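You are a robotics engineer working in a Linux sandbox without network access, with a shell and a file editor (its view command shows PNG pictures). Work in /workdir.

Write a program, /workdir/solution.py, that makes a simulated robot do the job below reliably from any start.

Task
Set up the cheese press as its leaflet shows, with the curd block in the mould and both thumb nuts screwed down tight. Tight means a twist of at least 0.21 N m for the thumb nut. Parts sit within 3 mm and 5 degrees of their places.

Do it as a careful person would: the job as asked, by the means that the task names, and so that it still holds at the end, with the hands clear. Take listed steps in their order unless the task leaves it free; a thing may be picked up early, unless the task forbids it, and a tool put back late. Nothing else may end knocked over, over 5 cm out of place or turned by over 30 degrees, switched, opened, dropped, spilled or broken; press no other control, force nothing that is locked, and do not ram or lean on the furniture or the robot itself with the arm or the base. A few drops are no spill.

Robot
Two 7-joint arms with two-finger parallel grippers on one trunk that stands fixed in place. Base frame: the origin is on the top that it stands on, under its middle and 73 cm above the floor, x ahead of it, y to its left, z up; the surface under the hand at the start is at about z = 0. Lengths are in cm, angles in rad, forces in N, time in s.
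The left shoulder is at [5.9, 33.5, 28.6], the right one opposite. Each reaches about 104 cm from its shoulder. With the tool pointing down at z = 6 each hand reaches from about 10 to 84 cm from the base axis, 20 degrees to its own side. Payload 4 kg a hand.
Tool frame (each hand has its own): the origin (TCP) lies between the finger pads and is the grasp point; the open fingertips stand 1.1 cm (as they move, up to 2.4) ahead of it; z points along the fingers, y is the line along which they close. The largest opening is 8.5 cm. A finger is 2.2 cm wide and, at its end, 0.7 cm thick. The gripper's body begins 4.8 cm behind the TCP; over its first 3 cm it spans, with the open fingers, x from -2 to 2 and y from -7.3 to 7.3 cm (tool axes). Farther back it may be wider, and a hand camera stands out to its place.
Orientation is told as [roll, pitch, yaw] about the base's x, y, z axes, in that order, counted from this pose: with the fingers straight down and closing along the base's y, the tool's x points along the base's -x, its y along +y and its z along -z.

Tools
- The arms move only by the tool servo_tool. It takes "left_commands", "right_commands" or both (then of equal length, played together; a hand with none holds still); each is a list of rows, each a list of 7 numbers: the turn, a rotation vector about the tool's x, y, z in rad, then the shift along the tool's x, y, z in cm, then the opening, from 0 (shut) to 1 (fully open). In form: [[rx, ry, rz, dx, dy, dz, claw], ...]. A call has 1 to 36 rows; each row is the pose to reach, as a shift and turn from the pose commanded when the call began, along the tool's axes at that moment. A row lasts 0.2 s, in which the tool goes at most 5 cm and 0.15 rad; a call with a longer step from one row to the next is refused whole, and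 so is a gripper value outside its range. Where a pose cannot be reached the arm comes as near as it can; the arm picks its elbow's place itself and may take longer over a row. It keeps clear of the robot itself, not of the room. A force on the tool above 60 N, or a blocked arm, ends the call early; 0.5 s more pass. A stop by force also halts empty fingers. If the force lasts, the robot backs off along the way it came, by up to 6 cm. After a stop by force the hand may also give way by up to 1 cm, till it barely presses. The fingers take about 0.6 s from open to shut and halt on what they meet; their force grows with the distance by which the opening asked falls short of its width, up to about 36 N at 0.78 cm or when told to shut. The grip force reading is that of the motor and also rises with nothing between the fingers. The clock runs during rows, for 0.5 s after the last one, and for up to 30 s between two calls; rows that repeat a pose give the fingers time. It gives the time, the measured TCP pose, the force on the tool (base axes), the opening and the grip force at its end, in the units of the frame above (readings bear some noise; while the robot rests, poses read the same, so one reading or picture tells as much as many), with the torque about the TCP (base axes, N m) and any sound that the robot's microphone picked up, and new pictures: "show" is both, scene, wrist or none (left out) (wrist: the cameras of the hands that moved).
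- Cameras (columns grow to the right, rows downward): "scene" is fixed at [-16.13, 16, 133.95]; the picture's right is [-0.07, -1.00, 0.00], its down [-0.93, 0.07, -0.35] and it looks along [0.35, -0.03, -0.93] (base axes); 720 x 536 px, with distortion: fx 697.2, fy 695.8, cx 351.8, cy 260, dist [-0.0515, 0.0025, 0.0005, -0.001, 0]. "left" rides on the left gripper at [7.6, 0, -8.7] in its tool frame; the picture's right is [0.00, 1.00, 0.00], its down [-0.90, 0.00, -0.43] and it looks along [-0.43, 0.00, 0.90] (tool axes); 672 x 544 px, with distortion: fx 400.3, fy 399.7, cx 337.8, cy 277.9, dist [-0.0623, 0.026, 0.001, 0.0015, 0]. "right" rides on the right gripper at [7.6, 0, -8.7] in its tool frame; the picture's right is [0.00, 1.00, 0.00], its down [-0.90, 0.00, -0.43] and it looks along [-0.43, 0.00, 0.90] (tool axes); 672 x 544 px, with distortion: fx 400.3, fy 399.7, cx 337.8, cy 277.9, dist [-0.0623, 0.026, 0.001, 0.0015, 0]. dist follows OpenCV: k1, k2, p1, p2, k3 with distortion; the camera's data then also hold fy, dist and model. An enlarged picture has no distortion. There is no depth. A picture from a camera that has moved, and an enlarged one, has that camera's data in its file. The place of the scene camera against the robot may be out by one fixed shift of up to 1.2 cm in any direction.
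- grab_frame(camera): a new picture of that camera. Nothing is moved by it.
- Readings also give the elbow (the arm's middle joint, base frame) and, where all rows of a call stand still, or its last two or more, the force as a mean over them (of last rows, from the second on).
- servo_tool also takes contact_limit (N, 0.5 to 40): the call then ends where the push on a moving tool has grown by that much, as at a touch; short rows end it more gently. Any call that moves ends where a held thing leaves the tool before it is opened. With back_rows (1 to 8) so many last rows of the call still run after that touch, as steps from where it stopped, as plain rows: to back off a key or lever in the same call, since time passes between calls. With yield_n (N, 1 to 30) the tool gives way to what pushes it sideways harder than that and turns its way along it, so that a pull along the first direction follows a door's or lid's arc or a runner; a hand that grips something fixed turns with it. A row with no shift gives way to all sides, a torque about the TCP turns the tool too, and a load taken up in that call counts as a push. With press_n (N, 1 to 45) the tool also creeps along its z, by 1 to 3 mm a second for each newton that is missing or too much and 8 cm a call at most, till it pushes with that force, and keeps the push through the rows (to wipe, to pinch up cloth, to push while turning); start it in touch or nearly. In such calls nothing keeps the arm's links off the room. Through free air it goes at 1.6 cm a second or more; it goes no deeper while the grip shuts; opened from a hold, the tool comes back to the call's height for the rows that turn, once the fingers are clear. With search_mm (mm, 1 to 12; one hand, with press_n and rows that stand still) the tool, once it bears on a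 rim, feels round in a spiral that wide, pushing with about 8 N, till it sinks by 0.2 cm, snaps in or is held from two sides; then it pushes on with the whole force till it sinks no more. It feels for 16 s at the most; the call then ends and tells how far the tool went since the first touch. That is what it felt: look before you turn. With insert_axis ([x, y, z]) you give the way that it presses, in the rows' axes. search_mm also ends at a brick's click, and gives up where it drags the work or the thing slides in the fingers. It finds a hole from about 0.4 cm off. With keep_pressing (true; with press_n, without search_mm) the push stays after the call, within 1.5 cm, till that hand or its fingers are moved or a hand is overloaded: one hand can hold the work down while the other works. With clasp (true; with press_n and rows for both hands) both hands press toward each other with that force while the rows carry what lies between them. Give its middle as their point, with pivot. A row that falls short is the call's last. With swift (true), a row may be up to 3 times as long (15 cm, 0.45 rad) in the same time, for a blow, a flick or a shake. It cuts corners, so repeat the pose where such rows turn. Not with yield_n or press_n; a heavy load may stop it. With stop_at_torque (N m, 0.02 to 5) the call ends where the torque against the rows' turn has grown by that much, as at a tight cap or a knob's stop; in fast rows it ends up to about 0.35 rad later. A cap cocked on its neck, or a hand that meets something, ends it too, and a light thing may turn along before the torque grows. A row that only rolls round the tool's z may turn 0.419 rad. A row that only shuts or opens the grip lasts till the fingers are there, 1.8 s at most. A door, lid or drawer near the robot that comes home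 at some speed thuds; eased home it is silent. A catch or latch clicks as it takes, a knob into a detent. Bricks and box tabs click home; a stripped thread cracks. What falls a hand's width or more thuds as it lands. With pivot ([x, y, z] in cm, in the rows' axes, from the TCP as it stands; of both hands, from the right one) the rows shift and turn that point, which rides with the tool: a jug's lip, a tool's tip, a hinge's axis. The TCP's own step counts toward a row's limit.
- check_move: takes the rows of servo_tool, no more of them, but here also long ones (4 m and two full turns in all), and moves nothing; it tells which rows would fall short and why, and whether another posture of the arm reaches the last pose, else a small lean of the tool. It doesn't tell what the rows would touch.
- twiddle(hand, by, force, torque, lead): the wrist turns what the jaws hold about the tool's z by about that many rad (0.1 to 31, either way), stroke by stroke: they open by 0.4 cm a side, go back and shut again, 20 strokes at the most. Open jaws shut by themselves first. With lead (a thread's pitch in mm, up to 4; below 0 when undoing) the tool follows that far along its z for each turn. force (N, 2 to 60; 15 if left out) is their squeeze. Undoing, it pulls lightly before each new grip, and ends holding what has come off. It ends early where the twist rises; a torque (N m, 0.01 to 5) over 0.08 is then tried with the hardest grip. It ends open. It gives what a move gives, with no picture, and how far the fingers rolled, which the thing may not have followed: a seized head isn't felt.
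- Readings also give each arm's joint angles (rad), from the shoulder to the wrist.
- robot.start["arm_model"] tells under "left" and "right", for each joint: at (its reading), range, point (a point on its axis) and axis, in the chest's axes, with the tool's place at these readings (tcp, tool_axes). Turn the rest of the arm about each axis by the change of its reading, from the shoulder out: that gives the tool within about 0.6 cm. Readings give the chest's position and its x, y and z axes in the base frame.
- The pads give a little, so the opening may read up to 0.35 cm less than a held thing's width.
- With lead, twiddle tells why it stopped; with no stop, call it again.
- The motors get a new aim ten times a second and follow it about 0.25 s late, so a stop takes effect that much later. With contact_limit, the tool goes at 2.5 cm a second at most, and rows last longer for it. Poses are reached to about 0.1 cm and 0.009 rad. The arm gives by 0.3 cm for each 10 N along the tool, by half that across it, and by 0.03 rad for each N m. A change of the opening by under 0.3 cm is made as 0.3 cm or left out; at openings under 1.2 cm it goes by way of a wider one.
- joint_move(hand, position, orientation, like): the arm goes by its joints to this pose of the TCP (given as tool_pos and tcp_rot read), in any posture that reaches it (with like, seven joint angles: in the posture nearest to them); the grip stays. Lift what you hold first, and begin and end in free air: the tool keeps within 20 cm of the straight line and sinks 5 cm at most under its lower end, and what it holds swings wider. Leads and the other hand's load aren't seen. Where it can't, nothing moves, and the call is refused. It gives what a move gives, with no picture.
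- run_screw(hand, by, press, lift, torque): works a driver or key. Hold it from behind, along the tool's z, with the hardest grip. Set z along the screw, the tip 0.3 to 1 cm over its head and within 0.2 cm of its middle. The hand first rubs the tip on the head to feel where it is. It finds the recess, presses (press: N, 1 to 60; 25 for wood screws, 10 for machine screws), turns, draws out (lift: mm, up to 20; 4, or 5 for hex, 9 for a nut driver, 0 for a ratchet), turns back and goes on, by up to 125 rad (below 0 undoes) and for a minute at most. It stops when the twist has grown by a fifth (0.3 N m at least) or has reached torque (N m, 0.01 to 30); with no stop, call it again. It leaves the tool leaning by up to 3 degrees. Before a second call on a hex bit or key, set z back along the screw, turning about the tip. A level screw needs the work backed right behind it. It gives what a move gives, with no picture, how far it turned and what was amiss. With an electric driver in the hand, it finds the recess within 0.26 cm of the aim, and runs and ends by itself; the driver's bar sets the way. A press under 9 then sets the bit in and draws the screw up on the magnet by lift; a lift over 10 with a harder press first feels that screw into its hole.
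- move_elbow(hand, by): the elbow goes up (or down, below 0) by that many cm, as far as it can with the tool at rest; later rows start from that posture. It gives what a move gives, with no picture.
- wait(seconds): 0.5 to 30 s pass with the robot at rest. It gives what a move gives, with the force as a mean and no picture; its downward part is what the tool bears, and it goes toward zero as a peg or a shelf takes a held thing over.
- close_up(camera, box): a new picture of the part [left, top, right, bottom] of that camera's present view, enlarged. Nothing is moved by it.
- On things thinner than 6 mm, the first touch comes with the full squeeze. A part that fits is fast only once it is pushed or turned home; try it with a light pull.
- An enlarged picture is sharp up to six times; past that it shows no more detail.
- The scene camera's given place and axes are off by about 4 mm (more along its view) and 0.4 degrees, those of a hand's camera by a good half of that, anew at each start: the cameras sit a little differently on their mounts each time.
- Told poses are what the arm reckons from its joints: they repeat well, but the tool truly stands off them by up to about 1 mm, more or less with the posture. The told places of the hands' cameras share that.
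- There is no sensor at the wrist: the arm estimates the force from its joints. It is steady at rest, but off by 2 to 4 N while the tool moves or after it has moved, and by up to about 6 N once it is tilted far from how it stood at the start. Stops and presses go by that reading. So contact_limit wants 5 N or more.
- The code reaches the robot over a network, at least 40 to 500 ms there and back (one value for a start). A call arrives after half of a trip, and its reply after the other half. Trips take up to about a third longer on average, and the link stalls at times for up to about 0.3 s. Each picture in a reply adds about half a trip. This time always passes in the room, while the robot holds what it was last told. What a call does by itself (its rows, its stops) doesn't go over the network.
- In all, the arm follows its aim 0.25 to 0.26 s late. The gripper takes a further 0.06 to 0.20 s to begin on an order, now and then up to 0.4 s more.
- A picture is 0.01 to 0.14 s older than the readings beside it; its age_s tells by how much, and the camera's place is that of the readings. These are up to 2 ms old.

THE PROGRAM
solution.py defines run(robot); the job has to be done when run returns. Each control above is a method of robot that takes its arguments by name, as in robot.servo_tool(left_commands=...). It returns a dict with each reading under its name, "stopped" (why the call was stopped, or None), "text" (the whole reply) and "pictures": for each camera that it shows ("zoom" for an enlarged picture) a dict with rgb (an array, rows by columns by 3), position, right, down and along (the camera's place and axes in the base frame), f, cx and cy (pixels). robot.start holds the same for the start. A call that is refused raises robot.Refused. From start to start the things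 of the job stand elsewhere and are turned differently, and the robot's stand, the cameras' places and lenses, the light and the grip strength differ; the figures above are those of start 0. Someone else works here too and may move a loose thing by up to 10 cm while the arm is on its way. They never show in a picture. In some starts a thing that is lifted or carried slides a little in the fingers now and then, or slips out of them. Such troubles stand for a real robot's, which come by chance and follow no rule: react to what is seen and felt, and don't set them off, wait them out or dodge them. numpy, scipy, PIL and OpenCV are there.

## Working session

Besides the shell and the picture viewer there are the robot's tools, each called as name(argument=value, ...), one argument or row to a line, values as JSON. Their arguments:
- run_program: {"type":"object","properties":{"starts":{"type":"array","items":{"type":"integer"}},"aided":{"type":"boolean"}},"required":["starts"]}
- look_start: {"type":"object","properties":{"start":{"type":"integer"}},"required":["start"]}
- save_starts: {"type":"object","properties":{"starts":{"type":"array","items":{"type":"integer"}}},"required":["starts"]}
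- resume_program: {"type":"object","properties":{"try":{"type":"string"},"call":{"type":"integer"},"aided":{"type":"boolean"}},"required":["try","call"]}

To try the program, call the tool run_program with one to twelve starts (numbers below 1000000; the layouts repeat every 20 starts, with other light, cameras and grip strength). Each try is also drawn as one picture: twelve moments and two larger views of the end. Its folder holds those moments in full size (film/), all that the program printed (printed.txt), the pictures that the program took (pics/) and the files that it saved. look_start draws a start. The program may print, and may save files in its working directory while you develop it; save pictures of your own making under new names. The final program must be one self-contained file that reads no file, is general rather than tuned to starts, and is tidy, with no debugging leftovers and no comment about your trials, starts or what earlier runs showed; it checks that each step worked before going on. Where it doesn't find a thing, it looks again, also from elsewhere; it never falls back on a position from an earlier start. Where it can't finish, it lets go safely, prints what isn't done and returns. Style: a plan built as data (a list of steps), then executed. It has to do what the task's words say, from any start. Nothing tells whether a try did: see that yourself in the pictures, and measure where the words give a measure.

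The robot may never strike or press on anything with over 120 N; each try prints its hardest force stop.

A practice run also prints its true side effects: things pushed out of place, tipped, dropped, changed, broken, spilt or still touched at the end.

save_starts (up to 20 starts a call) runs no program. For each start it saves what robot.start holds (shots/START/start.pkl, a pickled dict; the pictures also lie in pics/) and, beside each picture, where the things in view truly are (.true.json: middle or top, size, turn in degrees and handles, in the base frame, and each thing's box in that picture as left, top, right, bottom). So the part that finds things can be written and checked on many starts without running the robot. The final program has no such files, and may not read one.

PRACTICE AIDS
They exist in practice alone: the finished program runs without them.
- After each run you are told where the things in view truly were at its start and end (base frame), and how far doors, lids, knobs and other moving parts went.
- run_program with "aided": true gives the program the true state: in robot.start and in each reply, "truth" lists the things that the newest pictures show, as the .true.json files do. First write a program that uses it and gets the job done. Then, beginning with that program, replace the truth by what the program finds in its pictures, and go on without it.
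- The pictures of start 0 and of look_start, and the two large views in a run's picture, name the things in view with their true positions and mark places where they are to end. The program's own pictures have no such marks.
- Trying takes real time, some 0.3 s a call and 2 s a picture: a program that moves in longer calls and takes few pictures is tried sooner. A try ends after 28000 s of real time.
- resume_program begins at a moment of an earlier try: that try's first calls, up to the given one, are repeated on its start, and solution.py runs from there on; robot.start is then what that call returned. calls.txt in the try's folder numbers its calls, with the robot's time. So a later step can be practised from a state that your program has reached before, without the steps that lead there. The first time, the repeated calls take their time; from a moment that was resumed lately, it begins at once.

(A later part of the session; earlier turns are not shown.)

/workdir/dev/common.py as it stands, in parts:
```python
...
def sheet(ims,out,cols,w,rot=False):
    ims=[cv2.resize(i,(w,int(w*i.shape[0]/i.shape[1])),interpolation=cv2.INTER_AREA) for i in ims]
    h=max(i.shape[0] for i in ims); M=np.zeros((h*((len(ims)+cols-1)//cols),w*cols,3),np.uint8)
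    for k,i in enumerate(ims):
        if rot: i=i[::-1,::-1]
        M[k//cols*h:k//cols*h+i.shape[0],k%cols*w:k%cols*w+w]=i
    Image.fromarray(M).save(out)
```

```bash
cd /workdir; cat src/c_view.py src/d_parts.py
```

```text
# --------------------------------------------------------------------------------------- vision

class View:
    """A picture with its camera, and the bodies that stand in its way."""

    def __init__(self, picture, screens=()):
        self.image = cv2.GaussianBlur(np.asarray(picture["rgb"], np.float32), (0, 0), 0.8)
        axes = np.array([picture[name] for name in ("right", "down", "along")], float).T
        self.told = self.camera = Pose(vec(*picture["position"]), Rotation.from_matrix(axes).as_matrix())
        self.focal = vec(picture["f"], picture.get("fy", picture["f"]))
        self.middle = vec(picture["cx"], picture["cy"])
        self.lens = vec(*picture.get("dist", (0, 0, 0, 0, 0)))
        self.screens = list(screens)

    def seat(self, mount):
        self.camera = self.told @ Pose(np.zeros(3)).nudged(mount)
        return self

    def project(self, points, camera=None):
        local = (camera or self.camera).into(points)
        x, y = np.clip(local[..., :2] / np.maximum(local[..., 2:], 1e-3), -1.5, 1.5).T
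        k1, k2, p1, p2, k3 = self.lens
        r2 = x * x + y * y
        gain = 1 + r2 * (k1 + r2 * (k2 + r2 * k3))
        bent = np.array([x * gain + 2 * p1 * x * y + p2 * (r2 + 2 * x * x),
                         y * gain + 2 * p2 * x * y + p1 * (r2 + 2 * y * y)]).T
        return bent * self.focal + self.middle

    def scale(self, point):
        """Pixels per cm at a point."""
        return self.focal[0] / max(self.camera.into(point)[2], 1.0)

    def sees(self, points, others=()):
        pixels = self.project(points)
        seen = np.all((pixels > 4) & (pixels < vec(*self.image.shape[1::-1]) - 5), -1)
        for body in [*self.screens, *others]:
            if seen.any():
                seen[seen] = ~body.hides(points[seen], self.camera.pos, 0.08)
        return seen

    def colours(self, pixels):
        maps = np.asarray(pixels, np.float32).reshape(len(pixels), -1, 2)
        return cv2.remap(self.image, maps, None, cv2.INTER_LINEAR,
                         borderMode=cv2.BORDER_REPLICATE).reshape(*pixels.shape[:-1], 3)


@dataclass
class Edges:
    """Points of a body's outline, and where a view shows an edge near each of them."""
    view: View
    points: np.ndarray
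    found: np.ndarray
    normals: np.ndarray
    weights: np.ndarray

    def misfit(self, pose, camera=None):
        """In pixels, with the body at that pose."""
        return ((self.view.project(pose.out(self.points), camera) - self.found) * self.normals).sum(1)


def find_edges(view, body, reach, others=(), spacing=None):
    """Search across the body's outline for the likeliest edge within reach (pixels)."""
    spacing = spacing or float(np.clip(5 / view.scale(body.pose.pos), 0.1, 0.6))
    points, tangents = body.outline(view.camera.pos, spacing)
    seen = view.sees(points, others)
    points, tangents = points[seen], tangents[seen]
    if not len(points):
        return Edges(view, points, points[:, :2], points[:, :2], points[:, 0])
    pixels = view.project(points)
    along = unit(view.project(points + 0.01 * tangents) - pixels)
    normals = along[:, ::-1] * (1, -1)
    steps = np.arange(-np.ceil(reach) - 2, np.ceil(reach) + 3)
    line = pixels[:, None] + steps[:, None] * normals[:, None]
    profile = np.mean([view.colours(line + k * along[:, None]) for k in (-1.5, 0, 1.5)], 0)
    slope = norm(profile[:, 2:] - profile[:, :-2])
    before, peak, after = slope[:, :-2], slope[:, 1:-1], slope[:, 2:]
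    strength = np.tanh(np.maximum(peak - 1.5, 0) / (0.12 * profile.mean((1, 2))[:, None] + 8))
    merit = strength * (peak >= before) * (peak >= after) * np.exp(-0.7 * (steps[2:-2] / reach) ** 2)
    best = np.arange(len(points)), merit.argmax(1)
    shift = 0.5 * (after - before)[best] / np.maximum((2 * peak - before - after)[best], 1e-6)
    found = pixels + (steps[2:-2][best[1]] + np.clip(shift, -0.5, 0.5))[:, None] * normals
    return Edges(view, body.pose.into(points), found, normals, strength[best] * (merit[best] > 0))


def robust_step(misfit, weights, width, prior, pull):
    """The change of the unknowns that best removes misfit(change), outliers aside.

    prior is the leeway of each unknown, and pull the change that the prior asks for.
    """
    now = misfit(0 * prior)
    slopes = np.array([(misfit(1e-4 * row) - now) / 1e-4 for row in np.eye(len(prior))]).T
    step = 0 * prior
    for _ in range(5):
        trust = 0.25 * weights / (1 + ((now + slopes @ step) / width) ** 2) ** 2
        step = np.linalg.solve(slopes.T @ (slopes * trust[:, None]) + np.diag(prior ** -2.0),
                               pull / prior ** 2 - slopes.T @ (trust * now))
    return step


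def fit(body, views, leeway, reach=0.5, others=()):
    """Move the body until its outline lies on the edges in the views.

    leeway tells how far it may shift and turn (base axes), reach how far off it may be at first.
    Gives the moved body and the share of its visible outline that the pictures bear out.
    """
    moved, leeway = np.zeros(6), vec(*leeway)
    for share in (1, 0.7, 0.45, 0.3, 0.2, 0.1, 0.1):
        reaches = [max(2.0, share * reach * view.scale(body.pose.pos)) for view in views]
        edges = [find_edges(view, body, px, others) for view, px in zip(views, reaches)]
        weights = np.concatenate([e.weights for e in edges])
        if len(weights) < 12:
            return body, 0.0
        widths = np.concatenate([np.full(len(e.weights), 0.6 * px) for e, px in zip(edges, reaches)])
        step = robust_step(lambda change: np.concatenate([e.misfit(body.pose.nudged(change)) for e in edges]),
                           weights, widths, leeway, -moved)
        moved, body = moved + step, body.at(body.pose.nudged(step))
    near = np.concatenate([np.abs(e.misfit(body.pose)) < max(1.0, 0.04 * e.view.scale(body.pose.pos)) for e in edges])
    return body, float(np.mean(near * np.minimum(2 * weights, 1)))


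def calibrate(body, views, mount):
    """Find both a level body and the camera's true seat from several views of one hand camera.

    mount is the seat against the told one, as a shift and turn in the camera's axes.
    """
    leeway, moved = vec(2, 2, 0.1, 1e-4, 1e-4, 0.2, 0.25, 0.25, 0.25, 0.005, 0.005, 0.005), np.r_[np.zeros(6), mount]
    for reach in (0.8, 0.6, 0.4, 0.3, 0.2, 0.1, 0.08, 0.08):
        for view in views:
            view.seat(moved[6:])
        reaches = [max(2.0, reach * view.scale(body.pose.pos)) for view in views]
        edges = [find_edges(view, body, px) for view, px in zip(views, reaches)]

        def misfit(change):
            seat = Pose(np.zeros(3)).nudged(moved[6:] + change[6:])
            return np.concatenate([e.misfit(body.pose.nudged(change[:6]), e.view.told @ seat) for e in edges])

        widths = np.concatenate([np.full(len(e.weights), 0.6 * px) for e, px in zip(edges, reaches)])
        step = robust_step(misfit, 0.3 * np.concatenate([e.weights for e in edges]), widths, leeway, -moved)
        moved, body = moved + step, body.at(body.pose.nudged(step[:6]))
    for view in views:
        view.seat(moved[6:])
    return body, moved[6:]


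# ------------------------------------------------------------------------------ the press's parts

ROD_OFFSET, ROD_TOP, SLAB_TOP = 7.2, 18.6, 3.0
BOARD_TOP = 1.0
PITCH = 0.125

BASE = (Box((-6.19, -9.2, 0.45), (6.19, 9.2, 2.94)),
        *(Tube(0, 0.26, SLAB_TOP, 3.78, x, y) for x in (-3.84, 3.84) for y in (-3.84, 3.84)),
        *(Tube(0, 0.4, 3.4, ROD_TOP - 0.14, 0, y) for y in (-ROD_OFFSET, ROD_OFFSET)),
        *(Tube(0, 0.27, ROD_TOP - 0.14, ROD_TOP, 0, y) for y in (-ROD_OFFSET, ROD_OFFSET)))

SOLIDS = {
    "dish": (Tube(4.7, 5.0, 0.4, 1.79), Tube(0, 5.0, 0, 0.4)),
    "stand": (Tube(0, 4.55, 0, 0.48), Tube(3.25, 3.65, 0.48, 2.39)),
    "mould": (Tube(2.77, 3.1, 0, 5.58),),
    "curd": (Tube(0, 2.6, 0.29, 3.72), Tube(0, 2.31, 0, 4.0)),
    "lid": (Tube(0, 2.7, 0, 0.65), Tube(0, 1.0, 0.65, 2.6), Tube(0, 0.83, 2.6, 2.78)),
    "block": (Tube(0, 1.9, 1.2, 3.83), Tube(1.15, 1.9, 0, 1.2), Tube(0, 1.74, 3.83, 4.0)),
    "bar": (Box((-1.59, -9.19, 0), (1.59, 9.19, 1.59)),),
    "collar": (Tube(0.48, 1.2, 0, 1.18),),
    "nut": (Tube(0.48, 1.59, 0.5, 1.49), Tube(0.48, 0.8, 0, 0.5)),
}
```

```bash
cd /workdir; cat src/f_arm.py dev/t_survey.py dev/common.py dev/truth.py
```

```text
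# ----------------------------------------------------------------------------------------- arms

MAX_OPENING = 8.5


def fingertip(opening):
    """How far the fingertips stand ahead of the TCP."""
    return np.sqrt(5.715 ** 2 - (opening / 2 - 0.49) ** 2) - 3.25


def finger_solids(opening):
    half, tip = opening / 2, fingertip(opening)
    links = ((1.12, half, half + 0.8, tip - 1.2, tip), (1.12, half, half + 1.4, tip - 3.9, tip - 1.2),
             (1.5, half, half + 2.2, tip - 4.6, tip - 3.7), (2.0, half - 1.2, 4.9 + 0.57 * half, tip - 6.4, tip - 4.4),
             (2.0, 0, 6.3 + 0.24 * half, -9.5, tip - 6.2))
    return tuple(Box((-x, min(side * near, side * far), low), (x, max(side * near, side * far), high))
                 for x, near, far, low, high in links for side in (-1, 1))


WRIST = (Box((-3.0, -3.8, -9.0), (3.0, 3.8, -6.2)), Tube(0, 4.3, -15.0, -8.5), Tube(0, 4.8, -36.0, -15.0),
         Box((3.5, -1.6, -12.5), (10.3, 1.6, -7.9)), Box((-6.2, -2.0, -14.5), (-3.5, 2.0, -8.5)),
         Box((3.5, -4.7, -18.5), (7.6, 4.7, -14.5)))


def tool_rotation(yaw, swing=(0, 0, 0)):
    return turn(vec(*swing)) @ turn(UP * yaw) @ TOOL_DOWN


def split_rotation(rot):
    """A tool's rotation as its yaw and its swing away from straight down."""
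    swing = turn_between(-UP, rot[:, 2])
    return Pose(np.zeros(3), turn(-swing) @ rot @ TOOL_DOWN).yaw, swing


class Link:
    """Calls the robot and keeps its newest readings."""

    def __init__(self, robot):
        self.robot, self.readings = robot, robot.start

    def call(self, control, **arguments):
        try:
            reply = getattr(self.robot, control)(**arguments)
        except self.robot.Refused as refusal:
            raise Trouble(f"{control} was refused: {refusal}") from refusal
        if "left_tool_pos" in reply:
            self.readings = reply
        return reply


class Arm:
    UPPER, FORE, HAND = 42.1, 31.4, 30.95

    def __init__(self, link, side):
        self.link, self.side = link, side
        start = link.robot.start
        model = start["arm_model"][side]
        self.shoulder = vec(*model["point"][0][:2], model["point"][1][2]) + start["chest position"]
        self.handed = -np.sign(model["axis"][0][2])
        self.opening = min(self.read("grip_width"), MAX_OPENING)
        self.mount = np.zeros(6)

    def read(self, name):
        return self.link.readings[f"{self.side}_{name}"]

    @property
    def pose(self):
        return Pose(vec(*self.read("tool_pos")), Rotation.from_euler("xyz", self.read("tcp_rot")).as_matrix() @ TOOL_DOWN)

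    def bearing(self, pose):
        reach = pose.pos - self.HAND * pose.axis - self.shoulder
        return np.arctan2(reach[1], reach[0])

    def posture(self, pose):
        """Joint angles, with the elbow up, for a pose; and the distance from shoulder to wrist."""
        reach = pose.pos - self.HAND * pose.axis - self.shoulder
        span, bearing = norm(reach), self.bearing(pose)
        bend = np.arccos(np.clip((span ** 2 - self.UPPER ** 2 - self.FORE ** 2) / (2 * self.UPPER * self.FORE), -1, 1))
        lean = np.arccos(reach[2] / span) - np.arctan2(self.FORE * np.sin(bend), self.UPPER + self.FORE * np.cos(bend))
        across = vec(-np.sin(bearing), np.cos(bearing), 0)
        forearm = turn(across * (lean + bend)) @ UP
        hinge = unit(np.cross(forearm, pose.axis))
        twist = np.arctan2(np.cross(across, hinge) @ forearm, across @ hinge)
        roll = np.arctan2(np.cross(hinge, pose.rot[:, 1]) @ pose.axis, hinge @ pose.rot[:, 1])
        return vec(-self.handed * bearing, lean, 0, bend, self.handed * twist, np.arccos(forearm @ pose.axis),
                   wrap(self.handed * roll + np.pi)), span

    def strain(self, pose):
        """0 for an easy pose, 1 or more for one at the arm's limits."""
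        joints, span = self.posture(pose)
        return max(0, (26.5 - span) / 2.2, (span - 65) / 7, (abs(joints[6]) - 2.3) / 0.45, (joints[5] - 1.8) / 0.17,
                   (0.6 - joints[5]) / 0.3, (abs(joints[4]) - 1.3) / 0.7, (abs(joints[0]) - 1.5) / 0.5)

    def route(self, goals, step):
        """Poses a row apart, through the goals. The wrist turns the way that its stops allow."""
        poses, here, roll = [], self.pose, self.read("joint angles")[6]
        for goal in goals:
            (yaw, swing), (goal_yaw, goal_swing) = split_rotation(here.rot), split_rotation(goal.rot)
            spin, swept = wrap(goal_yaw - yaw), wrap(self.bearing(goal) - self.bearing(here))
            if abs(spin) > 0.1 or abs(swept) > 0.1:
                wanted = self.posture(goal)[0][6]
                spin = min(spin + 2 * np.pi * vec(-1, 0, 1), key=lambda s: abs(roll - self.handed * (s - swept) - wanted))
            roll -= self.handed * (spin - swept)
            count = int(max(norm(goal.pos - here.pos) / step, (abs(spin) + norm(goal_swing - swing)) / 0.14)) + 1
            poses += [Pose(here.pos + (goal.pos - here.pos) * u, tool_rotation(yaw + spin * u, swing + (goal_swing - swing) * u))
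                      for u in [*np.arange(1, count + 1) / count, 1]]
            here = goal
        return poses

    def rows(self, start, poses):
        return [[*map(float, Rotation.from_matrix(start.rot.T @ pose.rot).as_rotvec()), *map(float, start.into(pose.pos)),
                 float(self.opening / MAX_OPENING)] for pose in poses]

    def play(self, poses, **options):
        """Run through the poses; gives the reason if the robot stopped on the way."""
        start = self.pose
        for first in range(0, len(poses), 36):
            piece = poses[first:first + 36]
            reply = self.link.call("servo_tool", **{f"{self.side}_commands": self.rows(start, piece)}, **options)
            if reply["stopped"]:
                return reply["stopped"]
            start = piece[-1]
        return None

    def move(self, *goals, step=3.5, **options):
        return self.play(self.route(goals, step), **options)

    def set_opening(self, opening):
        self.opening = float(np.clip(opening, 0, MAX_OPENING))
        self.play([self.pose] * 3)
        return self.read("grip_width")

    def unfold(self, goal):
        """Go by the joints to a pose in free air, into the posture with the elbow up."""
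        self.link.call("joint_move", hand=self.side, position=[*map(float, goal.pos)],
                       orientation=[*map(float, Rotation.from_matrix(goal.rot @ TOOL_DOWN).as_euler("xyz"))],
                       like=[*map(float, self.posture(goal)[0])])

    def look(self):
        picture = self.link.call("grab_frame", camera=self.side)["pictures"][self.side]
        return View(picture, [Body(finger_solids(self.read("grip_width")), self.pose)]).seat(self.mount)

    def zoom(self, view, point, radius):
        """A sharper view of what lies round a point in the present view."""
        middle, half = view.project(point), radius * view.scale(point)
        box = np.clip([middle - half, middle + half], 0, view.image.shape[1::-1]).astype(int)
        if (box[1] - box[0]).min() < 20:
            return view
        picture = self.link.call("close_up", camera=self.side, box=box.ravel().tolist())["pictures"]["zoom"]
        return View(picture, view.screens).seat(self.mount)


def run(robot):
    import pickle
    link=Link(robot); arms={s:Arm(link,s) for s in('left','right')}
    T=robot.start['truth']; log=[]
    def snap(a,tag):
        r=link.call('grab_frame',camera=a.side); p=r['pictures'][a.side]
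        log.append(dict(tag=tag,side=a.side,pic=p,pos=a.pose.pos,rot=a.pose.rot,w=a.read('grip_width'),truth=r['truth']))
        j=a.read('joint angles'); print(tag,a.side,link.readings['time'],a.pose.pos,np.round(j,2),a.posture(a.pose)[0].round(2),round(a.strain(a.pose),2))
    P=lambda x,y,z,yaw,sw=(0,0,0): Pose(vec(x,y,z),tool_rotation(np.radians(yaw),sw))
    for a,p in ((arms['left'],P(33,54,36,-90)),(arms['right'],P(33,-28,36,90))):
        a.move(a.pose.at_height(36)); a.unfold(p); a.move(p); snap(a,'survey')
    for a,p in ((arms['left'],P(33,34,36,-90)),(arms['right'],P(33,-8,36,90))):
        a.move(p); snap(a,'survey')
    bar=[t for t in T if t['name']=='cross bar'][0]['centre']; B=vec(bar[0]+15,bar[1],0)
    arms['right'].move(P(30,-38,36,90))
    for a,park in ((arms['left'],P(30,58,36,-90)),(arms['right'],P(30,-38,36,90))):
        for yaw in (-90,170,70):
            yaw=yaw*a.handed; R=tool_rotation(np.radians(yaw))
            p=Pose(B+vec(0,0,27)+R@vec(2,0,0),R)
            if a.strain(p)>1:
                d=unit(vec(*(B-a.shoulder)[:2],0)); p=Pose(p.pos-9*d,turn(np.cross(d,UP)*0.3)@R)
            a.move(p); snap(a,'calib')
        a.move(park)
    pickle.dump(log,open('survey.pkl','wb'))
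import sys,json,glob,os,pickle,numpy as np,cv2
from PIL import Image
def loadsrc(names=None):
    g={}
    import types
    m=types.ModuleType('sol'); sys.modules['sol']=m
    src=''.join(open(f).read() for f in sorted(glob.glob('/workdir/src/*.py')) if names is None or os.path.basename(f)[0] in names)
    open('/tmp/sol_all.py','w').write(src)
    exec(compile(src,'/tmp/sol_all.py','exec'),m.__dict__); return m
def pic(path):
    path=path.replace('.png','')
    d=json.load(open(path+'.json')); d['rgb']=np.array(Image.open(path+'.png').convert('RGB')); return d
def overlay(view,bodies,others=(),k=1,col=(255,0,0),img=None,sp=None):
    im=cv2.resize(np.clip(view.image,0,255).astype(np.uint8),None,fx=k,fy=k,interpolation=cv2.INTER_CUBIC) if img is None else img
    for b in bodies:
        p,t=b.outline(view.camera.pos,sp or 6/view.scale(b.pose.pos)/k)
        if not len(p): continue
        p=p[view.sees(p,others)]
        for u in view.project(p): cv2.circle(im,(int(round(((u[0]+.5)*k-.5)*16)),int(round(((u[1]+.5)*k-.5)*16))),14,col,-1,cv2.LINE_AA,4)
    return im
def sheet(ims,out,cols,w,rot=False):
    ims=[cv2.resize(i,(w,int(w*i.shape[0]/i.shape[1])),interpolation=cv2.INTER_AREA) for i in ims]
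    h=max(i.shape[0] for i in ims); M=np.zeros((h*((len(ims)+cols-1)//cols),w*cols,3),np.uint8)
    for k,i in enumerate(ims):
        if rot: i=i[::-1,::-1]
        M[k//cols*h:k//cols*h+i.shape[0],k%cols*w:k%cols*w+w]=i
    Image.fromarray(M).save(out)
import json,glob,pickle
def truth(s):
    T=[]
    for c in ('scene','left','right'):
        for t in json.load(open(f'/workdir/shots/{s}/pics/000_{c}.true.json'))['things']:
            if not any(u['name']==t['name'] and u['centre']==t['centre'] for u in T): T.append(t)
    return T
if __name__=='__main__':
    names=['cheese press base','blue work board','cheese press leaflet','cross bar','whey dish','draining stand','cheese mould','curd block','mould lid','pressing block','spacer collar','thumb nut']
    for n in names:
        print(n)
        for s in range(20):
            print('  ',s,' | '.join(f"{t['centre']} y{t['yaw']:.0f} t{t['tilt']}" for t in truth(s) if t['name']==n), end=';' if s%3!=2 else '\n')
        print()
    print(set((t['name'],tuple(t.get('size',()))) for s in range(20) for t in truth(s)))
    for s in range(20):
        p=pickle.load(open(f'/workdir/shots/{s}/start.pkl','rb'))
        print(s,p['left_tool_pos'],p['right_tool_pos'],p['left_tcp_rot'],p['pictures']['scene']['position'],p['pictures']['scene']['f'],p['pictures']['left']['f'],p['pictures']['left']['rgb'].shape,p['chest position'], p['arm_model']['left']['point'][0])
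```

```bash
cd /workdir; python dev/truth.py; cat dev/mont.py; cat dev/lib0.py | head -150
```

```text
cheese press base
   0 [40.5, 14.0, 10.3] y-90 t0;   1 [40.5, 24.0, 10.3] y-90 t0;   2 [40.5, 14.0, 10.3] y-90 t0
   3 [40.5, 14.0, 10.3] y-90 t0;   4 [35.5, 9.0, 10.3] y-90 t0;   5 [35.5, 9.0, 10.3] y-90 t0
   6 [40.5, 24.0, 10.3] y-90 t0;   7 [40.5, 9.0, 10.3] y-90 t0;   8 [40.5, 14.0, 10.3] y-90 t0
   9 ;   10 [40.5, 24.0, 10.3] y-90 t0;   11 [35.5, 14.0, 10.3] y-90 t0
   12 [40.5, 14.0, 10.3] y-90 t0;   13 [40.5, 24.0, 10.3] y-90 t0;   14 [35.5, 9.0, 10.3] y-90 t0
   15 [40.5, 14.0, 10.3] y-90 t0;   16 [40.5, 24.0, 10.3] y-90 t0;   17 [40.5, 24.0, 10.3] y-90 t0
   18 ;   19 [40.5, 4.0, 10.3] y-90 t0;
blue work board
   0 [37.0, 14.0, 1.1] y-90 t0;   1 [37.0, 24.0, 1.1] y-90 t0;   2 
   3 [37.0, 14.0, 1.1] y-90 t0;   4 ;   5 [32.0, 9.0, 1.1] y-90 t0
   6 ;   7 [37.0, 9.0, 1.1] y-90 t0;   8 [37.0, 14.0, 1.1] y-90 t0
   9 ;   10 ;   11 [32.0, 14.0, 1.1] y-90 t0
   12 [37.0, 14.0, 1.1] y-90 t0;   13 ;   14 [32.0, 9.0, 1.1] y-90 t0
   15 [37.0, 14.0, 1.1] y-90 t0;   16 [37.0, 24.0, 1.1] y-90 t0;   17 [37.0, 24.0, 1.1] y-90 t0
   18 ;   19 [37.0, 4.0, 1.1] y-90 t0;
cheese press leaflet
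   0 [64.5, 14.0, 13.3] y-90 t0;   1 [64.5, 24.0, 13.3] y-90 t0;   2 [64.5, 14.0, 13.3] y-90 t0
   3 [64.5, 14.0, 13.3] y-90 t0;   4 [59.5, 9.0, 13.3] y-90 t0;   5 [59.5, 9.0, 13.3] y-90 t0
   6 [64.5, 24.0, 13.3] y-90 t0;   7 [64.5, 9.0, 13.3] y-90 t0;   8 [64.5, 14.0, 13.3] y-90 t0
   9 [64.5, 24.0, 13.3] y-90 t0;   10 [64.5, 24.0, 13.3] y-90 t0;   11 [59.5, 14.0, 13.3] y-90 t0
   12 [64.5, 14.0, 13.3] y-90 t0;   13 ;   14 [59.5, 9.0, 13.3] y-90 t0
   15 [64.6, 15.5, 13.3] y-90 t0;   16 ;   17 [64.5, 24.0, 13.3] y-90 t0
   18 ;   19 [64.5, 4.0, 13.3] y-90 t0;
cross bar
   0 [25.5, 14.0, 3.0] y-90 t0;   1 [25.5, 24.0, 3.0] y-90 t0;   2 [25.5, 14.0, 3.0] y-90 t0
   3 [25.5, 14.0, 3.0] y-90 t0;   4 [20.5, 9.0, 3.0] y-90 t0;   5 [20.5, 9.0, 3.0] y-90 t0
   6 [25.5, 24.0, 3.0] y-90 t0;   7 [25.5, 9.0, 3.0] y-90 t0;   8 [25.5, 14.0, 3.0] y-90 t0
   9 [25.5, 24.0, 3.0] y-90 t0;   10 [25.5, 24.0, 3.0] y-90 t0;   11 [20.5, 14.0, 3.0] y-90 t0
   12 [25.5, 14.0, 3.0] y-90 t0;   13 [25.5, 24.0, 3.0] y-90 t0;   14 [20.5, 9.0, 3.0] y-90 t0
   15 [25.5, 14.0, 3.0] y-90 t0;   16 [25.5, 24.0, 3.0] y-90 t0;   17 [25.5, 24.0, 3.0] y-90 t0
   18 [25.5, 19.0, 3.0] y-90 t0;   19 [25.5, 4.0, 3.0] y-90 t0;
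whey dish
   0 [46.8, 36.3, 1.9] y77 t0;   1 [36.2, 45.7, 1.9] y-80 t0;   2 [45.6, 36.3, 1.9] y5 t0
   3 [44.5, 34.0, 1.9] y-90 t0;   4 [39.5, 29.0, 1.9] y-90 t0;   5 [39.5, 29.0, 1.9] y-90 t0
   6 [46.7, 41.9, 1.9] y1 t0;   7 [47.7, 29.6, 1.9] y-10 t0;   8 [44.5, 34.0, 1.9] y-90 t0
   9 [43.0, 43.4, 1.9] y-173 t0;   10 [42.2, 44.1, 1.9] y101 t0;   11 [34.6, 32.8, 1.9] y-94 t0
   12 [44.5, 34.0, 1.9] y-90 t0;   13 [44.9, 46.5, 1.9] y82 t0;   14 [36.8, 31.4, 1.9] y-176 t0
   15 [44.5, 34.0, 1.9] y-90 t0;   16 [44.5, 44.0, 1.9] y-90 t0;   17 [44.5, 44.0, 1.9] y-90 t0
   18 [47.3, 38.8, 1.9] y78 t0;   19 [43.5, 21.7, 1.9] y-57 t0;
draining stand
   0 [25.3, 31.6, 2.2] y148 t0;   1 [22.6, 44.5, 2.2] y66 t0;   2 [25.4, 32.4, 2.2] y150 t0
   3 [27.5, 34.8, 2.2] y-7 t0;   4 [23.1, 34.8, 2.2] y168 t0;   5 [21.9, 31.0, 2.2] y-90 t0
   6 [29.8, 53.3, 2.2] y29 t0;   7 [28.5, 33.0, 2.2] y-108 t0;   8 [22.8, 35.9, 2.2] y-33 t0
   9 [30.8, 47.2, 2.2] y11 t0;   10 [21.9, 44.9, 2.2] y-100 t0;   11 [21.5, 34.4, 2.2] y-171 t0
   12 [28.6, 39.7, 2.2] y115 t0;   13 [30.1, 52.9, 2.2] y124 t0;   14 [19.7, 29.6, 2.2] y123 t0
   15 [30.3, 37.9, 2.2] y-50 t0;   16 [31.3, 47.2, 2.2] y172 t0;   17 [26.8, 45.8, 2.2] y132 t0
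   18 [30.5, 46.8, 2.2] y-5 t0;   19 [22.4, 22.9, 2.2] y149 t0;
cheese mould
   0 [45.5, -1.5, 3.8] y-90 t0;   1 [47.9, 7.9, 3.8] y-56 t0;   2 [49.6, -0.6, 3.8] y-164 t0
   3 [48.9, -2.6, 3.8] y-27 t0;   4 [42.3, -9.5, 3.8] y-147 t0;   5 [40.5, -6.5, 3.8] y-90 t0
   6 [44.4, 6.3, 3.8] y-170 t0;   7 [45.5, -6.5, 3.8] y-90 t0;   8 [48.3, -6.8, 3.8] y-146 t0
   9 [49.6, 8.8, 3.8] y179 t0;   10 [47.1, 8.6, 3.8] y-7 t0;   11 [40.5, -1.5, 3.8] y-90 t0
   12 [47.1, -3.0, 3.8] y89 t0;   13 [46.8, 9.1, 3.8] y156 t0;   14 [41.0, -9.5, 3.8] y-102 t0
   15 [48.2, -6.2, 3.8] y-104 t0;   16 [45.5, 8.5, 3.8] y-90 t0;   17 [48.0, 6.5, 3.8] y104 t0
   18 [47.9, 3.8, 3.8] y-69 t0;   19 [48.6, -11.3, 3.8] y-96 t0;
curd block
   0 [40.2, -13.9, 3.0] y-169 t0;   1 [42.4, -2.8, 3.0] y-170 t0;   2 [44.0, -15.9, 3.0] y88 t0
   3 [36.1, -14.0, 3.0] y166 t0;   4 [39.1, -18.2, 3.0] y-166 t0;   5 [36.2, -17.6, 3.0] y123 t0
   6 [51.2, -4.7, 3.0] y17 t0;   7 [34.6, -19.6, 3.0] y-12 t0;   8 [43.4, -16.4, 3.0] y116 t0
   9 [48.3, -0.3, 3.0] y34 t0;   10 [48.2, -2.4, 3.0] y-66 t0;   11 [49.6, -14.8, 2.7] y-64 t20
   12 [44.0, -16.0, 3.0] y-123 t0;   13 [46.9, -4.4, 3.0] y-60 t0;   14 [39.0, -20.6, 3.0] y-180 t0
   15 [55.1, -15.8, 2.6] y13 t17;   16 [48.7, -1.5, 3.0] y-18 t0;   17 [47.5, -3.7, 3.0] y25 t0
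   18 [53.0, -13.5, 3.0] y-4 t0;   19 [47.6, -22.6, 3.0] y-74 t0;
mould lid
   0 [36.5, -1.5, 2.4] y-90 t0;   1 [36.5, 8.5, 2.4] y-90 t0;   2 [36.5, -1.5, 2.4] y-90 t0
   3 [37.4, -4.7, 2.4] y8 t0;   4 [31.5, -6.5, 2.4] y-90 t0;   5 [31.5, -6.5, 2.4] y-90 t0
   6 [36.5, 8.5, 2.4] y-90 t0;   7 [36.5, -6.5, 2.4] y-90 t0;   8 [37.3, -1.6, 2.4] y-63 t0
   9 [37.9, 7.0, 2.4] y77 t0;   10 [36.5, 8.5, 2.4] y-90 t0;   11 [45.7, 9.0, 2.4] y-88 t0
   12 [38.9, -4.0, 2.4] y-134 t0;   13 [38.1, 5.9, 2.4] y-76 t0;   14 [28.1, -5.6, 2.4] y12 t0
   15 [36.5, -1.5, 2.4] y-90 t0;   16 [36.5, 8.5, 2.4] y-90 t0;   17 [36.5, 8.5, 2.4] y-90 t0
   18 [37.1, 0.4, 2.4] y-54 t0;   19 [36.5, -11.5, 2.4] y-90 t0;
pressing block
   0 [57.5, -15.8, 1.9] y-104 t91;   1 [34.2, -5.6, 3.0] y6 t0;   2 [32.8, -11.9, 3.0] y116 t0
   3 [53.2, -14.9, 3.0] y-166 t0;   4 [29.6, -14.3, 3.0] y104 t0;   5 [52.6, -15.6, 1.9] y95 t90
   6 [40.4, -1.5, 3.0] y134 t0;   7 [56.8, -20.4, 1.9] y78 t90;   8 [34.3, -16.1, 3.0] y-63 t0
   9 [35.3, -2.9, 3.0] y-123 t0;   10 [36.8, -5.1, 3.0] y-90 t0;   11 [41.5, -11.9, 3.0] y-44 t0
   12 [35.1, -16.2, 3.0] y-25 t0;   13 [33.3, -1.8, 3.0] y-169 t0;   14 [31.0, -14.0, 3.0] y81 t0
   15 [47.1, -16.1, 3.0] y137 t0;   16 [38.4, -4.7, 3.0] y43 t0;   17 [39.9, -4.2, 3.0] y-146 t0
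   18 [46.2, -11.0, 3.0] y-105 t0;   19 [39.0, -22.4, 3.0] y-36 t0;
spacer collar
   0 [13.6, -1.1, 0.6] y30 t0 | [29.5, -6.5, 1.6] y-90 t0;   1 [30.2, 35.3, 1.6] y-77 t0 | [29.5, 3.5, 1.6] y-90 t0;   2 [12.3, 1.6, 0.6] y-116 t0 | [30.7, -6.9, 1.6] y178 t0
   3 [14.2, 5.8, 0.6] y-81 t0 | [13.1, -6.6, 0.6] y-115 t0;   4 [25.1, -8.8, 1.6] y171 t0 | [19.1, -10.7, 1.6] y-57 t0;   5 [22.6, -6.1, 1.6] y162 t0 | [24.5, -11.5, 1.6] y-90 t0
   6 [23.8, 10.4, 1.6] y25 t0 | [29.5, 3.5, 1.6] y-90 t0;   7 [31.3, -5.5, 1.6] y-94 t0 | [29.5, -11.5, 1.6] y-90 t0;   8 [30.1, 10.5, 1.6] y-130 t0 | [29.5, -6.5, 1.6] y-90 t0
   9 [21.5, 9.7, 1.6] y-123 t0 | [29.5, 3.5, 1.6] y-90 t0;   10 [12.0, 11.7, 0.6] y-90 t0 | [23.7, 2.8, 1.6] y-21 t0;   11 [10.0, 2.6, 0.6] y160 t0 | [25.4, -7.3, 1.6] y86 t0
   12 [30.6, 7.1, 1.6] y-48 t0 | [31.4, -6.6, 1.6] y-5 t0;   13 [15.6, 15.0, 0.6] y58 t0 | [29.5, 3.5, 1.6] y-90 t0;   14 [9.4, -3.2, 0.6] y33 t0 | [13.0, -11.2, 0.6] y73 t0
   15 [26.6, -1.0, 1.6] y-15 t0 | [13.8, -6.1, 0.6] y-20 t0;   16 [30.7, 29.8, 1.6] y14 t0 | [17.7, 2.8, 0.6] y-26 t0;   17 [30.3, 16.2, 1.6] y160 t0 | [29.5, 3.5, 1.6] y-90 t0
   18 [26.1, 6.1, 1.6] y35 t0 | [29.5, -1.5, 1.6] y-90 t0;   19 [21.3, -9.5, 1.6] y-14 t0 | [31.6, -17.8, 1.6] y168 t0;
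thumb nut
   0 [17.3, -6.8, 0.8] y125 t0 | [18.9, -13.8, 0.8] y45 t0;   1 [20.9, 3.3, 1.8] y-40 t0 | [19.5, -7.3, 0.9] y107 t15;   2 [24.2, -6.0, 1.8] y-90 t0 | [15.1, -12.6, 0.8] y159 t0
   3 [25.0, -7.4, 1.8] y94 t0 | [17.3, -20.1, 0.8] y-107 t0;   4 [12.5, -11.7, 0.8] y102 t0 | [14.7, -17.2, 1.0] y22 t16;   5 [11.8, -11.3, 0.8] y7 t0 | [14.2, -21.1, 0.9] y-6 t14
   6 [24.2, 4.0, 1.8] y-90 t0 | [16.7, 2.1, 0.8] y-138 t0;   7 [24.2, -11.0, 1.8] y-90 t0 | [17.4, -17.9, 0.8] y-117 t0;   8 [16.1, -5.0, 0.8] y-2 t0 | [26.9, -12.6, 1.8] y29 t0
   9 [24.2, 4.0, 1.8] y-90 t0 | [27.2, -7.5, 1.8] y178 t0;   10 [16.9, 3.0, 0.8] y83 t0 | [25.5, -6.9, 1.8] y31 t0;   11 [16.1, -6.4, 1.8] y50 t0 | [12.9, -21.3, 0.8] y15 t0
   12 [24.2, -6.0, 1.8] y-90 t0 | [16.9, -20.2, 0.8] y-180 t0;   13 [17.6, 3.9, 0.8] y-113 t0 | [27.4, -5.1, 1.8] y-157 t0;   14 [19.2, -11.0, 1.8] y-90 t0 | [16.2, -19.6, 1.8] y154 t0
   15 [24.2, -6.0, 1.8] y-90 t0 | [19.0, -17.3, 0.8] y64 t0;   16 [30.1, 3.1, 1.8] y-138 t0 | [23.6, -9.9, 1.2] y-46 t40;   17 [24.2, 4.0, 1.8] y-90 t0 | [24.6, -6.9, 1.8] y56 t0
   18 [24.2, -1.0, 1.8] y-90 t0 | [19.3, -16.9, 0.8] y121 t0;   19 [15.5, -17.2, 0.8] y98 t0 | [15.9, -27.2, 0.8] y-149 t0;
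{('cross bar', (18.4, 3.2, 1.6)), ('red napkin', ()), ('cheese press base', (18.5, 12.5, 18.6)), ('glass storage jar', (10.0, 10.0, 16.4)), ('spacer collar', (2.4, 2.4, 1.2)), ('draining stand', (9.1, 9.1, 2.4)), ('blue work board', (66.0, 32.6, 2.2)), ('mould lid', (5.4, 5.4, 2.8)), ('whey dish', (10.0, 10.0, 1.8)), ('curd block', (5.2, 5.2, 4.0)), ('pressing block', (3.8, 3.8, 4.0)), ('thumb nut', (3.2, 3.2, 1.5)), ('lid', (10.0, 10.0, 2.5)), ('teal t-shirt', ()), ('cheese mould', (6.2, 6.2, 5.6)), ('cheese press leaflet', (42.0, 19.3, 26.5))}
0 [47.42, 26.54, 26.34] [36.37, -9.51, 36.84] [0.0, 0.0, 0.0] [-16.13  16.   133.95] 697.2 400.3 (544, 672, 3) [-0.0, 0.01, 28.58] [6.0, 33.0, -12.83]
1 [40.06, 36.74, 30.72] [37.63, -1.51, 33.2] [0.0, -0.002, 0.0] [ -5.95 -13.34  82.71] 581.2 400.3 (544, 672, 3) [-0.0, -0.0, 28.57] [6.0, 33.0, -12.83]
2 [47.72, 26.04, 35.58] [44.78, -10.38, 27.15] [0.0, -0.002, 0.002] [ -3.9  -30.62  82.41] 549.3 400.3 (544, 672, 3) [-0.01, 0.0, 28.57] [6.0, 33.0, -12.83]
3 [40.73, 21.38, 34.15] [44.02, -13.26, 31.4] [0.0, 0.0, 0.002] [-19.69 -35.68  83.62] 615.9 400.3 (544, 672, 3) [-0.0, 0.01, 28.56] [6.0, 33.0, -12.83]
4 [47.64, 26.26, 32.2] [43.9, -13.66, 30.45] [0.002, -0.003, 0.002] [-16.5  -31.89  80.73] 583.5 400.3 (544, 672, 3) [0.01, 0.01, 28.59] [6.0, 33.0, -12.83]
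5 [50.09, 21.09, 28.45] [43.77, -14.08, 33.04] [-0.002, -0.002, 0.002] [ -1.9  -39.77  85.49] 592.5 400.3 (544, 672, 3) [0.0, -0.01, 28.58] [6.0, 33.0, -12.83]
6 [46.04, 45.84, 32.47] [37.61, 0.29, 30.47] [0.0, 0.0, -0.002] [ -9.93 -16.53  88.37] 622.3 400.3 (544, 672, 3) [0.01, 0.0, 28.59] [6.0, 33.0, -12.83]
7 [41.72, 19.2, 28.77] [48.58, -24.45, 32.98] [0.0, 0.002, 0.0] [ -6.69 -38.63  85.55] 656.2 400.3 (544, 672, 3) [-0.02, -0.01, 28.58] [6.0, 33.0, -12.83]
8 [45.13, 30.29, 27.19] [36.16, -10.4, 36.68] [0.0, -0.002, 0.001] [-15.99 -31.91  75.38] 667.7 400.3 (544, 672, 3) [-0.0, -0.0, 28.57] [6.0, 33.0, -12.83]
9 [53.51, 43.97, 30.3] [37.57, -1.46, 30.44] [-0.001, 0.005, 0.0] [-18.69 -33.46 112.06] 697.2 400.3 (544, 672, 3) [-0.0, -0.0, 28.56] [6.0, 33.0, -12.83]
10 [45.8, 46.55, 31.48] [37.57, 1.04, 29.87] [0.0, 0.0, 0.002] [ 7.06 83.94 68.72] 601.1 400.3 (544, 672, 3) [-0.01, 0.02, 28.56] [6.0, 33.0, -12.83]
11 [39.84, 22.9, 31.54] [45.28, -7.92, 34.94] [0.0, 0.0, 0.0] [-4.55  8.25 99.37] 609.9 400.3 (544, 672, 3) [-0.01, -0.01, 28.56] [6.0, 33.0, -12.83]
12 [47.25, 26.88, 32.22] [43.94, -13.62, 30.95] [0.0, 0.0, 0.0] [-14.06 -31.59  77.58] 560.3 400.3 (544, 672, 3) [0.01, -0.02, 28.55] [6.0, 33.0, -12.83]
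13 [42.92, 54.24, 28.18] [37.58, 1.24, 36.49] [0.0, 0.0, 0.0] [ 5.52 90.96 72.01] 549.9 400.3 (544, 672, 3) [-0.0, 0.0, 28.58] [6.0, 33.0, -12.83]
14 [43.24, 15.62, 29.33] [42.69, -16.97, 29.01] [0.0, 0.0, 0.0] [ -4.15 -36.62  87.45] 581.4 400.3 (544, 672, 3) [-0.02, -0.02, 28.59] [6.0, 33.0, -12.83]
15 [48.36, 24.9, 29.52] [36.28, -10.04, 34.74] [0.0, -0.002, 0.002] [ 8.44 90.46 66.76] 648.9 400.3 (544, 672, 3) [0.0, 0.01, 28.55] [6.0, 33.0, -12.83]
16 [41.74, 46.85, 30.45] [37.49, -2.95, 31.15] [0.002, 0.0, 0.0] [ -5.49 -33.65  77.01] 585.0 400.3 (544, 672, 3) [0.01, -0.0, 28.58] [6.0, 33.0, -12.83]
17 [42.42, 40.27, 35.68] [37.61, 0.03, 34.15] [0.0, 0.0, 0.001] [13.6  82.12 75.71] 557.0 400.3 (544, 672, 3) [-0.01, 0.0, 28.58] [6.0, 33.0, -12.83]
18 [51.82, 45.69, 29.21] [44.83, -10.25, 30.8] [0.0, -0.002, 0.0] [-22.67 -34.89  71.03] 603.7 400.3 (544, 672, 3) [0.0, 0.0, 28.59] [6.0, 33.0, -12.83]
19 [45.14, 8.72, 28.31] [40.57, -21.72, 35.27] [0.0, 0.0, 0.0] [ 11.86 -69.43  58.77] 565.8 400.3 (544, 672, 3) [-0.01, -0.01, 28.56] [6.0, 33.0, -12.83]
import sys,glob
from PIL import Image, ImageDraw
def mont(files,out,cols=4,w=400,rot=False):
    ims=[Image.open(f).convert('RGB') for f in files]
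    h=int(w*max(i.size[1]/i.size[0] for i in ims))
    M=Image.new('RGB',(cols*w,((len(ims)+cols-1)//cols)*h))
    for k,(i,f) in enumerate(zip(ims,files)):
        i=i.resize((w,int(w*i.size[1]/i.size[0])),Image.LANCZOS)
        if rot: i=i.rotate(180)
        ImageDraw.Draw(i).text((3,3),f.split('/')[-1][:-4],fill=(255,0,0))
        M.paste(i,((k%cols)*w,(k//cols)*h))
    M.save(out)
if __name__=='__main__':
    mont(sys.argv[5:],sys.argv[1],int(sys.argv[2]),int(sys.argv[3]),sys.argv[4]=='r')
import numpy as np, time, pickle
from scipy.spatial.transform import Rotation as Rot
R0=np.diag([-1.,1,-1])
def rpy(r=0,p=0,y=0): return Rot.from_euler('xyz',[r,p,y],degrees=True).as_matrix()@R0
class Bot:
    def __init__(s,robot):
        s.robot=robot; s.r=robot.start; s.claw={h:min(1,s.r[h+'_grip_width']/8.5) for h in('left','right')}; s.truth=s.r.get('truth',[])
    def take(s,r):
        if 'left_tool_pos' in r: s.r=r
        if r.get('truth'): s.truth=r['truth']
        return r
    def pose(s,h): return np.array(s.r[h+'_tool_pos']), Rot.from_euler('xyz',s.r[h+'_tcp_rot']).as_matrix()@R0
    def move(s,h,p=None,R=None,claw=None,step=3,hold=1,**kw):
        p0,Ra=s.pose(h)
        if claw is not None: s.claw[h]=claw
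        p=p0 if p is None else np.array(p,float); R=Ra if R is None else R
        def split(M):
            t=M[:,2]; ax=np.cross([0,0,-1],t); sw=ax/max(np.linalg.norm(ax),1e-9)*np.arccos(np.clip(-t[2],-1,1))
            Y=Rot.from_rotvec(-sw).as_matrix()@M@R0; return sw,np.arctan2(Y[1,0],Y[0,0])
        (sa,ya),(sb,yb)=split(Ra),split(R); sg=1 if h=='left' else -1
        az=lambda q: np.arctan2(q[1]-33*sg,q[0]-6)
        dy=(yb-ya+np.pi)%(2*np.pi)-np.pi
        if abs(dy)>0.1 or np.linalg.norm((p-p0)[:2])>3:
            dy=min((dy+k*2*np.pi for k in(-1,0,1)),key=lambda d:abs(s.r[h+'_joint angles'][6]-sg*(d-(az(p)-az(p0)))))
        n=int(max(np.linalg.norm(p-p0)/step,(abs(dy)+np.linalg.norm(sb-sa))/0.14))+1
        path=[(p0+(p-p0)*u,Rot.from_rotvec(sa+(sb-sa)*u).as_matrix()@Rot.from_rotvec([0,0,ya+dy*u]).as_matrix()@R0) for u in [min(k,n)/n for k in range(1,n+1+hold)]]
        show=kw.pop('show',None)
        while path:
            part,path=path[:36],path[36:]
            rows=[list(Rot.from_matrix(Ra.T@M).as_rotvec())+list(Ra.T@(q-p0))+[s.claw[h]] for q,M in part]
            if show and not path: kw['show']=show
            r=s.take(s.robot.servo_tool(**{h+'_commands':rows},**kw)); p0,Ra=part[-1]
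            if r['stopped']: break
        return r
    def say(s,h,tag=''):
        r=s.r; print(tag,r['time'],r[h+'_tool_pos'],r[h+'_tcp_rot'],'F',r[h+'_force'],'T',r[h+'_wrist_torque'],'w',r[h+'_grip_width'],r[h+'_grasp_force'],r['stopped'] or '')
    def extra(s):
        print('   |',' | '.join(l for l in s.r['text'].split('\n') if not l.startswith(('left_','right_','chest','time'))))
    def things(s,n): return [t for t in s.truth if t['name']==n]
    def zoom(s,cam,pic,P,rad):
        v=np.array(P)-pic['position']; z=v@pic['along']; u=pic['cx']+pic['f']*(v@pic['right'])/z; w=pic['cy']+pic['f']*(v@pic['down'])/z; r=rad*pic['f']/z
        H,W=pic['rgb'].shape[:2]
        return s.robot.close_up(camera=cam,box=[int(max(0,u-r)),int(max(0,w-r)),int(min(W,u+r)),int(min(H,w+r))])
    def aim(s,h,P,R,dist,up=3.,**kw):
        cam=R@np.array([7.6,0,-8.7]); al=R@np.array([-.43,0,.9]); dn=R@np.array([-.9,0,-.43])
        return s.move(h,np.array(P)-cam-al*dist+dn*up,R,hold=2,show='wrist',**kw)['pictures'][h]
def tip(w): return 2.47-5.715+np.sqrt(5.715**2-(w/2-0.49)**2)
class Bot2(Bot):
    def tr(b,*n): print('    truth',[(t['name'],t['centre'],t['yaw'],t['tilt']) for t in b.truth if t['name'] in n])
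    def down(b,h,z,step=0.1,lim=6,**kw):
        p,R=b.pose(h); r=b.move(h,[p[0],p[1],z],step=step,contact_limit=lim,hold=0,**kw); b.say(h,'  down'); return r
    def up(b,h,z,**kw):
        p,R=b.pose(h); b.move(h,[p[0],p[1],z],**kw)
    def grip(b,h,w,**kw): b.move(h,claw=w/8.5,hold=3,**kw); b.say(h,'  grip')
    def say(s,h,tag=''):
        r=s.r; print(tag,r['time'],r[h+'_tool_pos'],r[h+'_tcp_rot'],'F',r[h+'_force'],'T',r[h+'_wrist_torque'][2],'w',r[h+'_grip_width'],r[h+'_grasp_force'],(r['stopped'] or '')[:40])
    def pick(b,h,xy,ztip,w,yaw,wopen=None,squeeze=0):
        R=rpy(0,0,yaw); z=ztip+tip(w)
        b.move(h,[*xy,26],R,claw=(wopen or min(8.5,w+1.6))/8.5)
        b.move(h,[*xy,z+7],R,hold=2,show='wrist')
        b.move(h,[*xy,z],R,step=1.5); b.move(h,[*xy,z],R)
        b.grip(h,squeeze); b.up(h,z+4,show='wrist'); b.say(h,'lifted')
        return z
    def place(b,h,xy,z,yaw,w,n,zhi=28,over=2.4,deep=0.8):
        R=rpy(0,0,yaw); b.up(h,zhi); b.move(h,[*xy,zhi],R); b.move(h,[*xy,z+5],R,hold=2,show='wrist'); b.tr(n)
        b.move(h,[*xy,z+over],R); b.down(h,z-deep,show='wrist'); b.tr(n)
        b.grip(h,w); b.up(h,zhi,show='both'); b.tr(n)
```

View /workdir/start0/pics/000_scene.png

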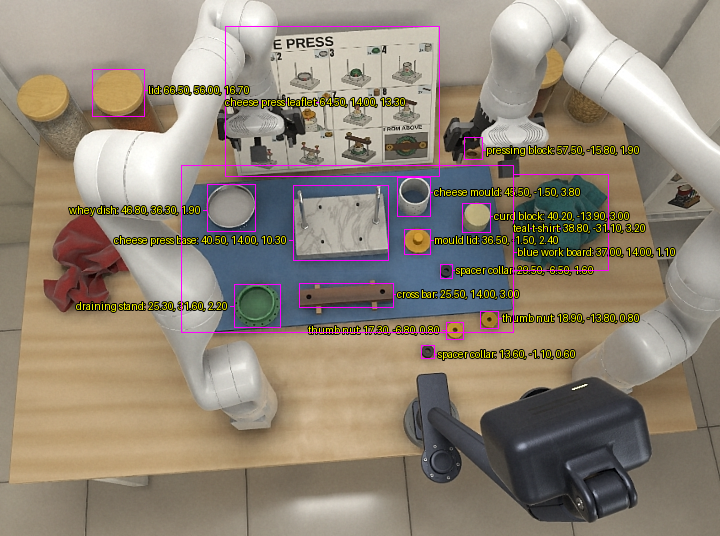

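```bash
cd /workdir; cat > dev/show_survey.py <<'E'
import sys; sys.path.insert(0,'/workdir/dev')
from common import *
log=pickle.load(open(sys.argv[1]+'/survey.pkl','rb'))
sheet([l['pic']['rgb'] for l in log],'/workdir/dev/m0.png',4,480)
E
python dev/show_survey.py runs/012_start16
```

```text
(no output)
```

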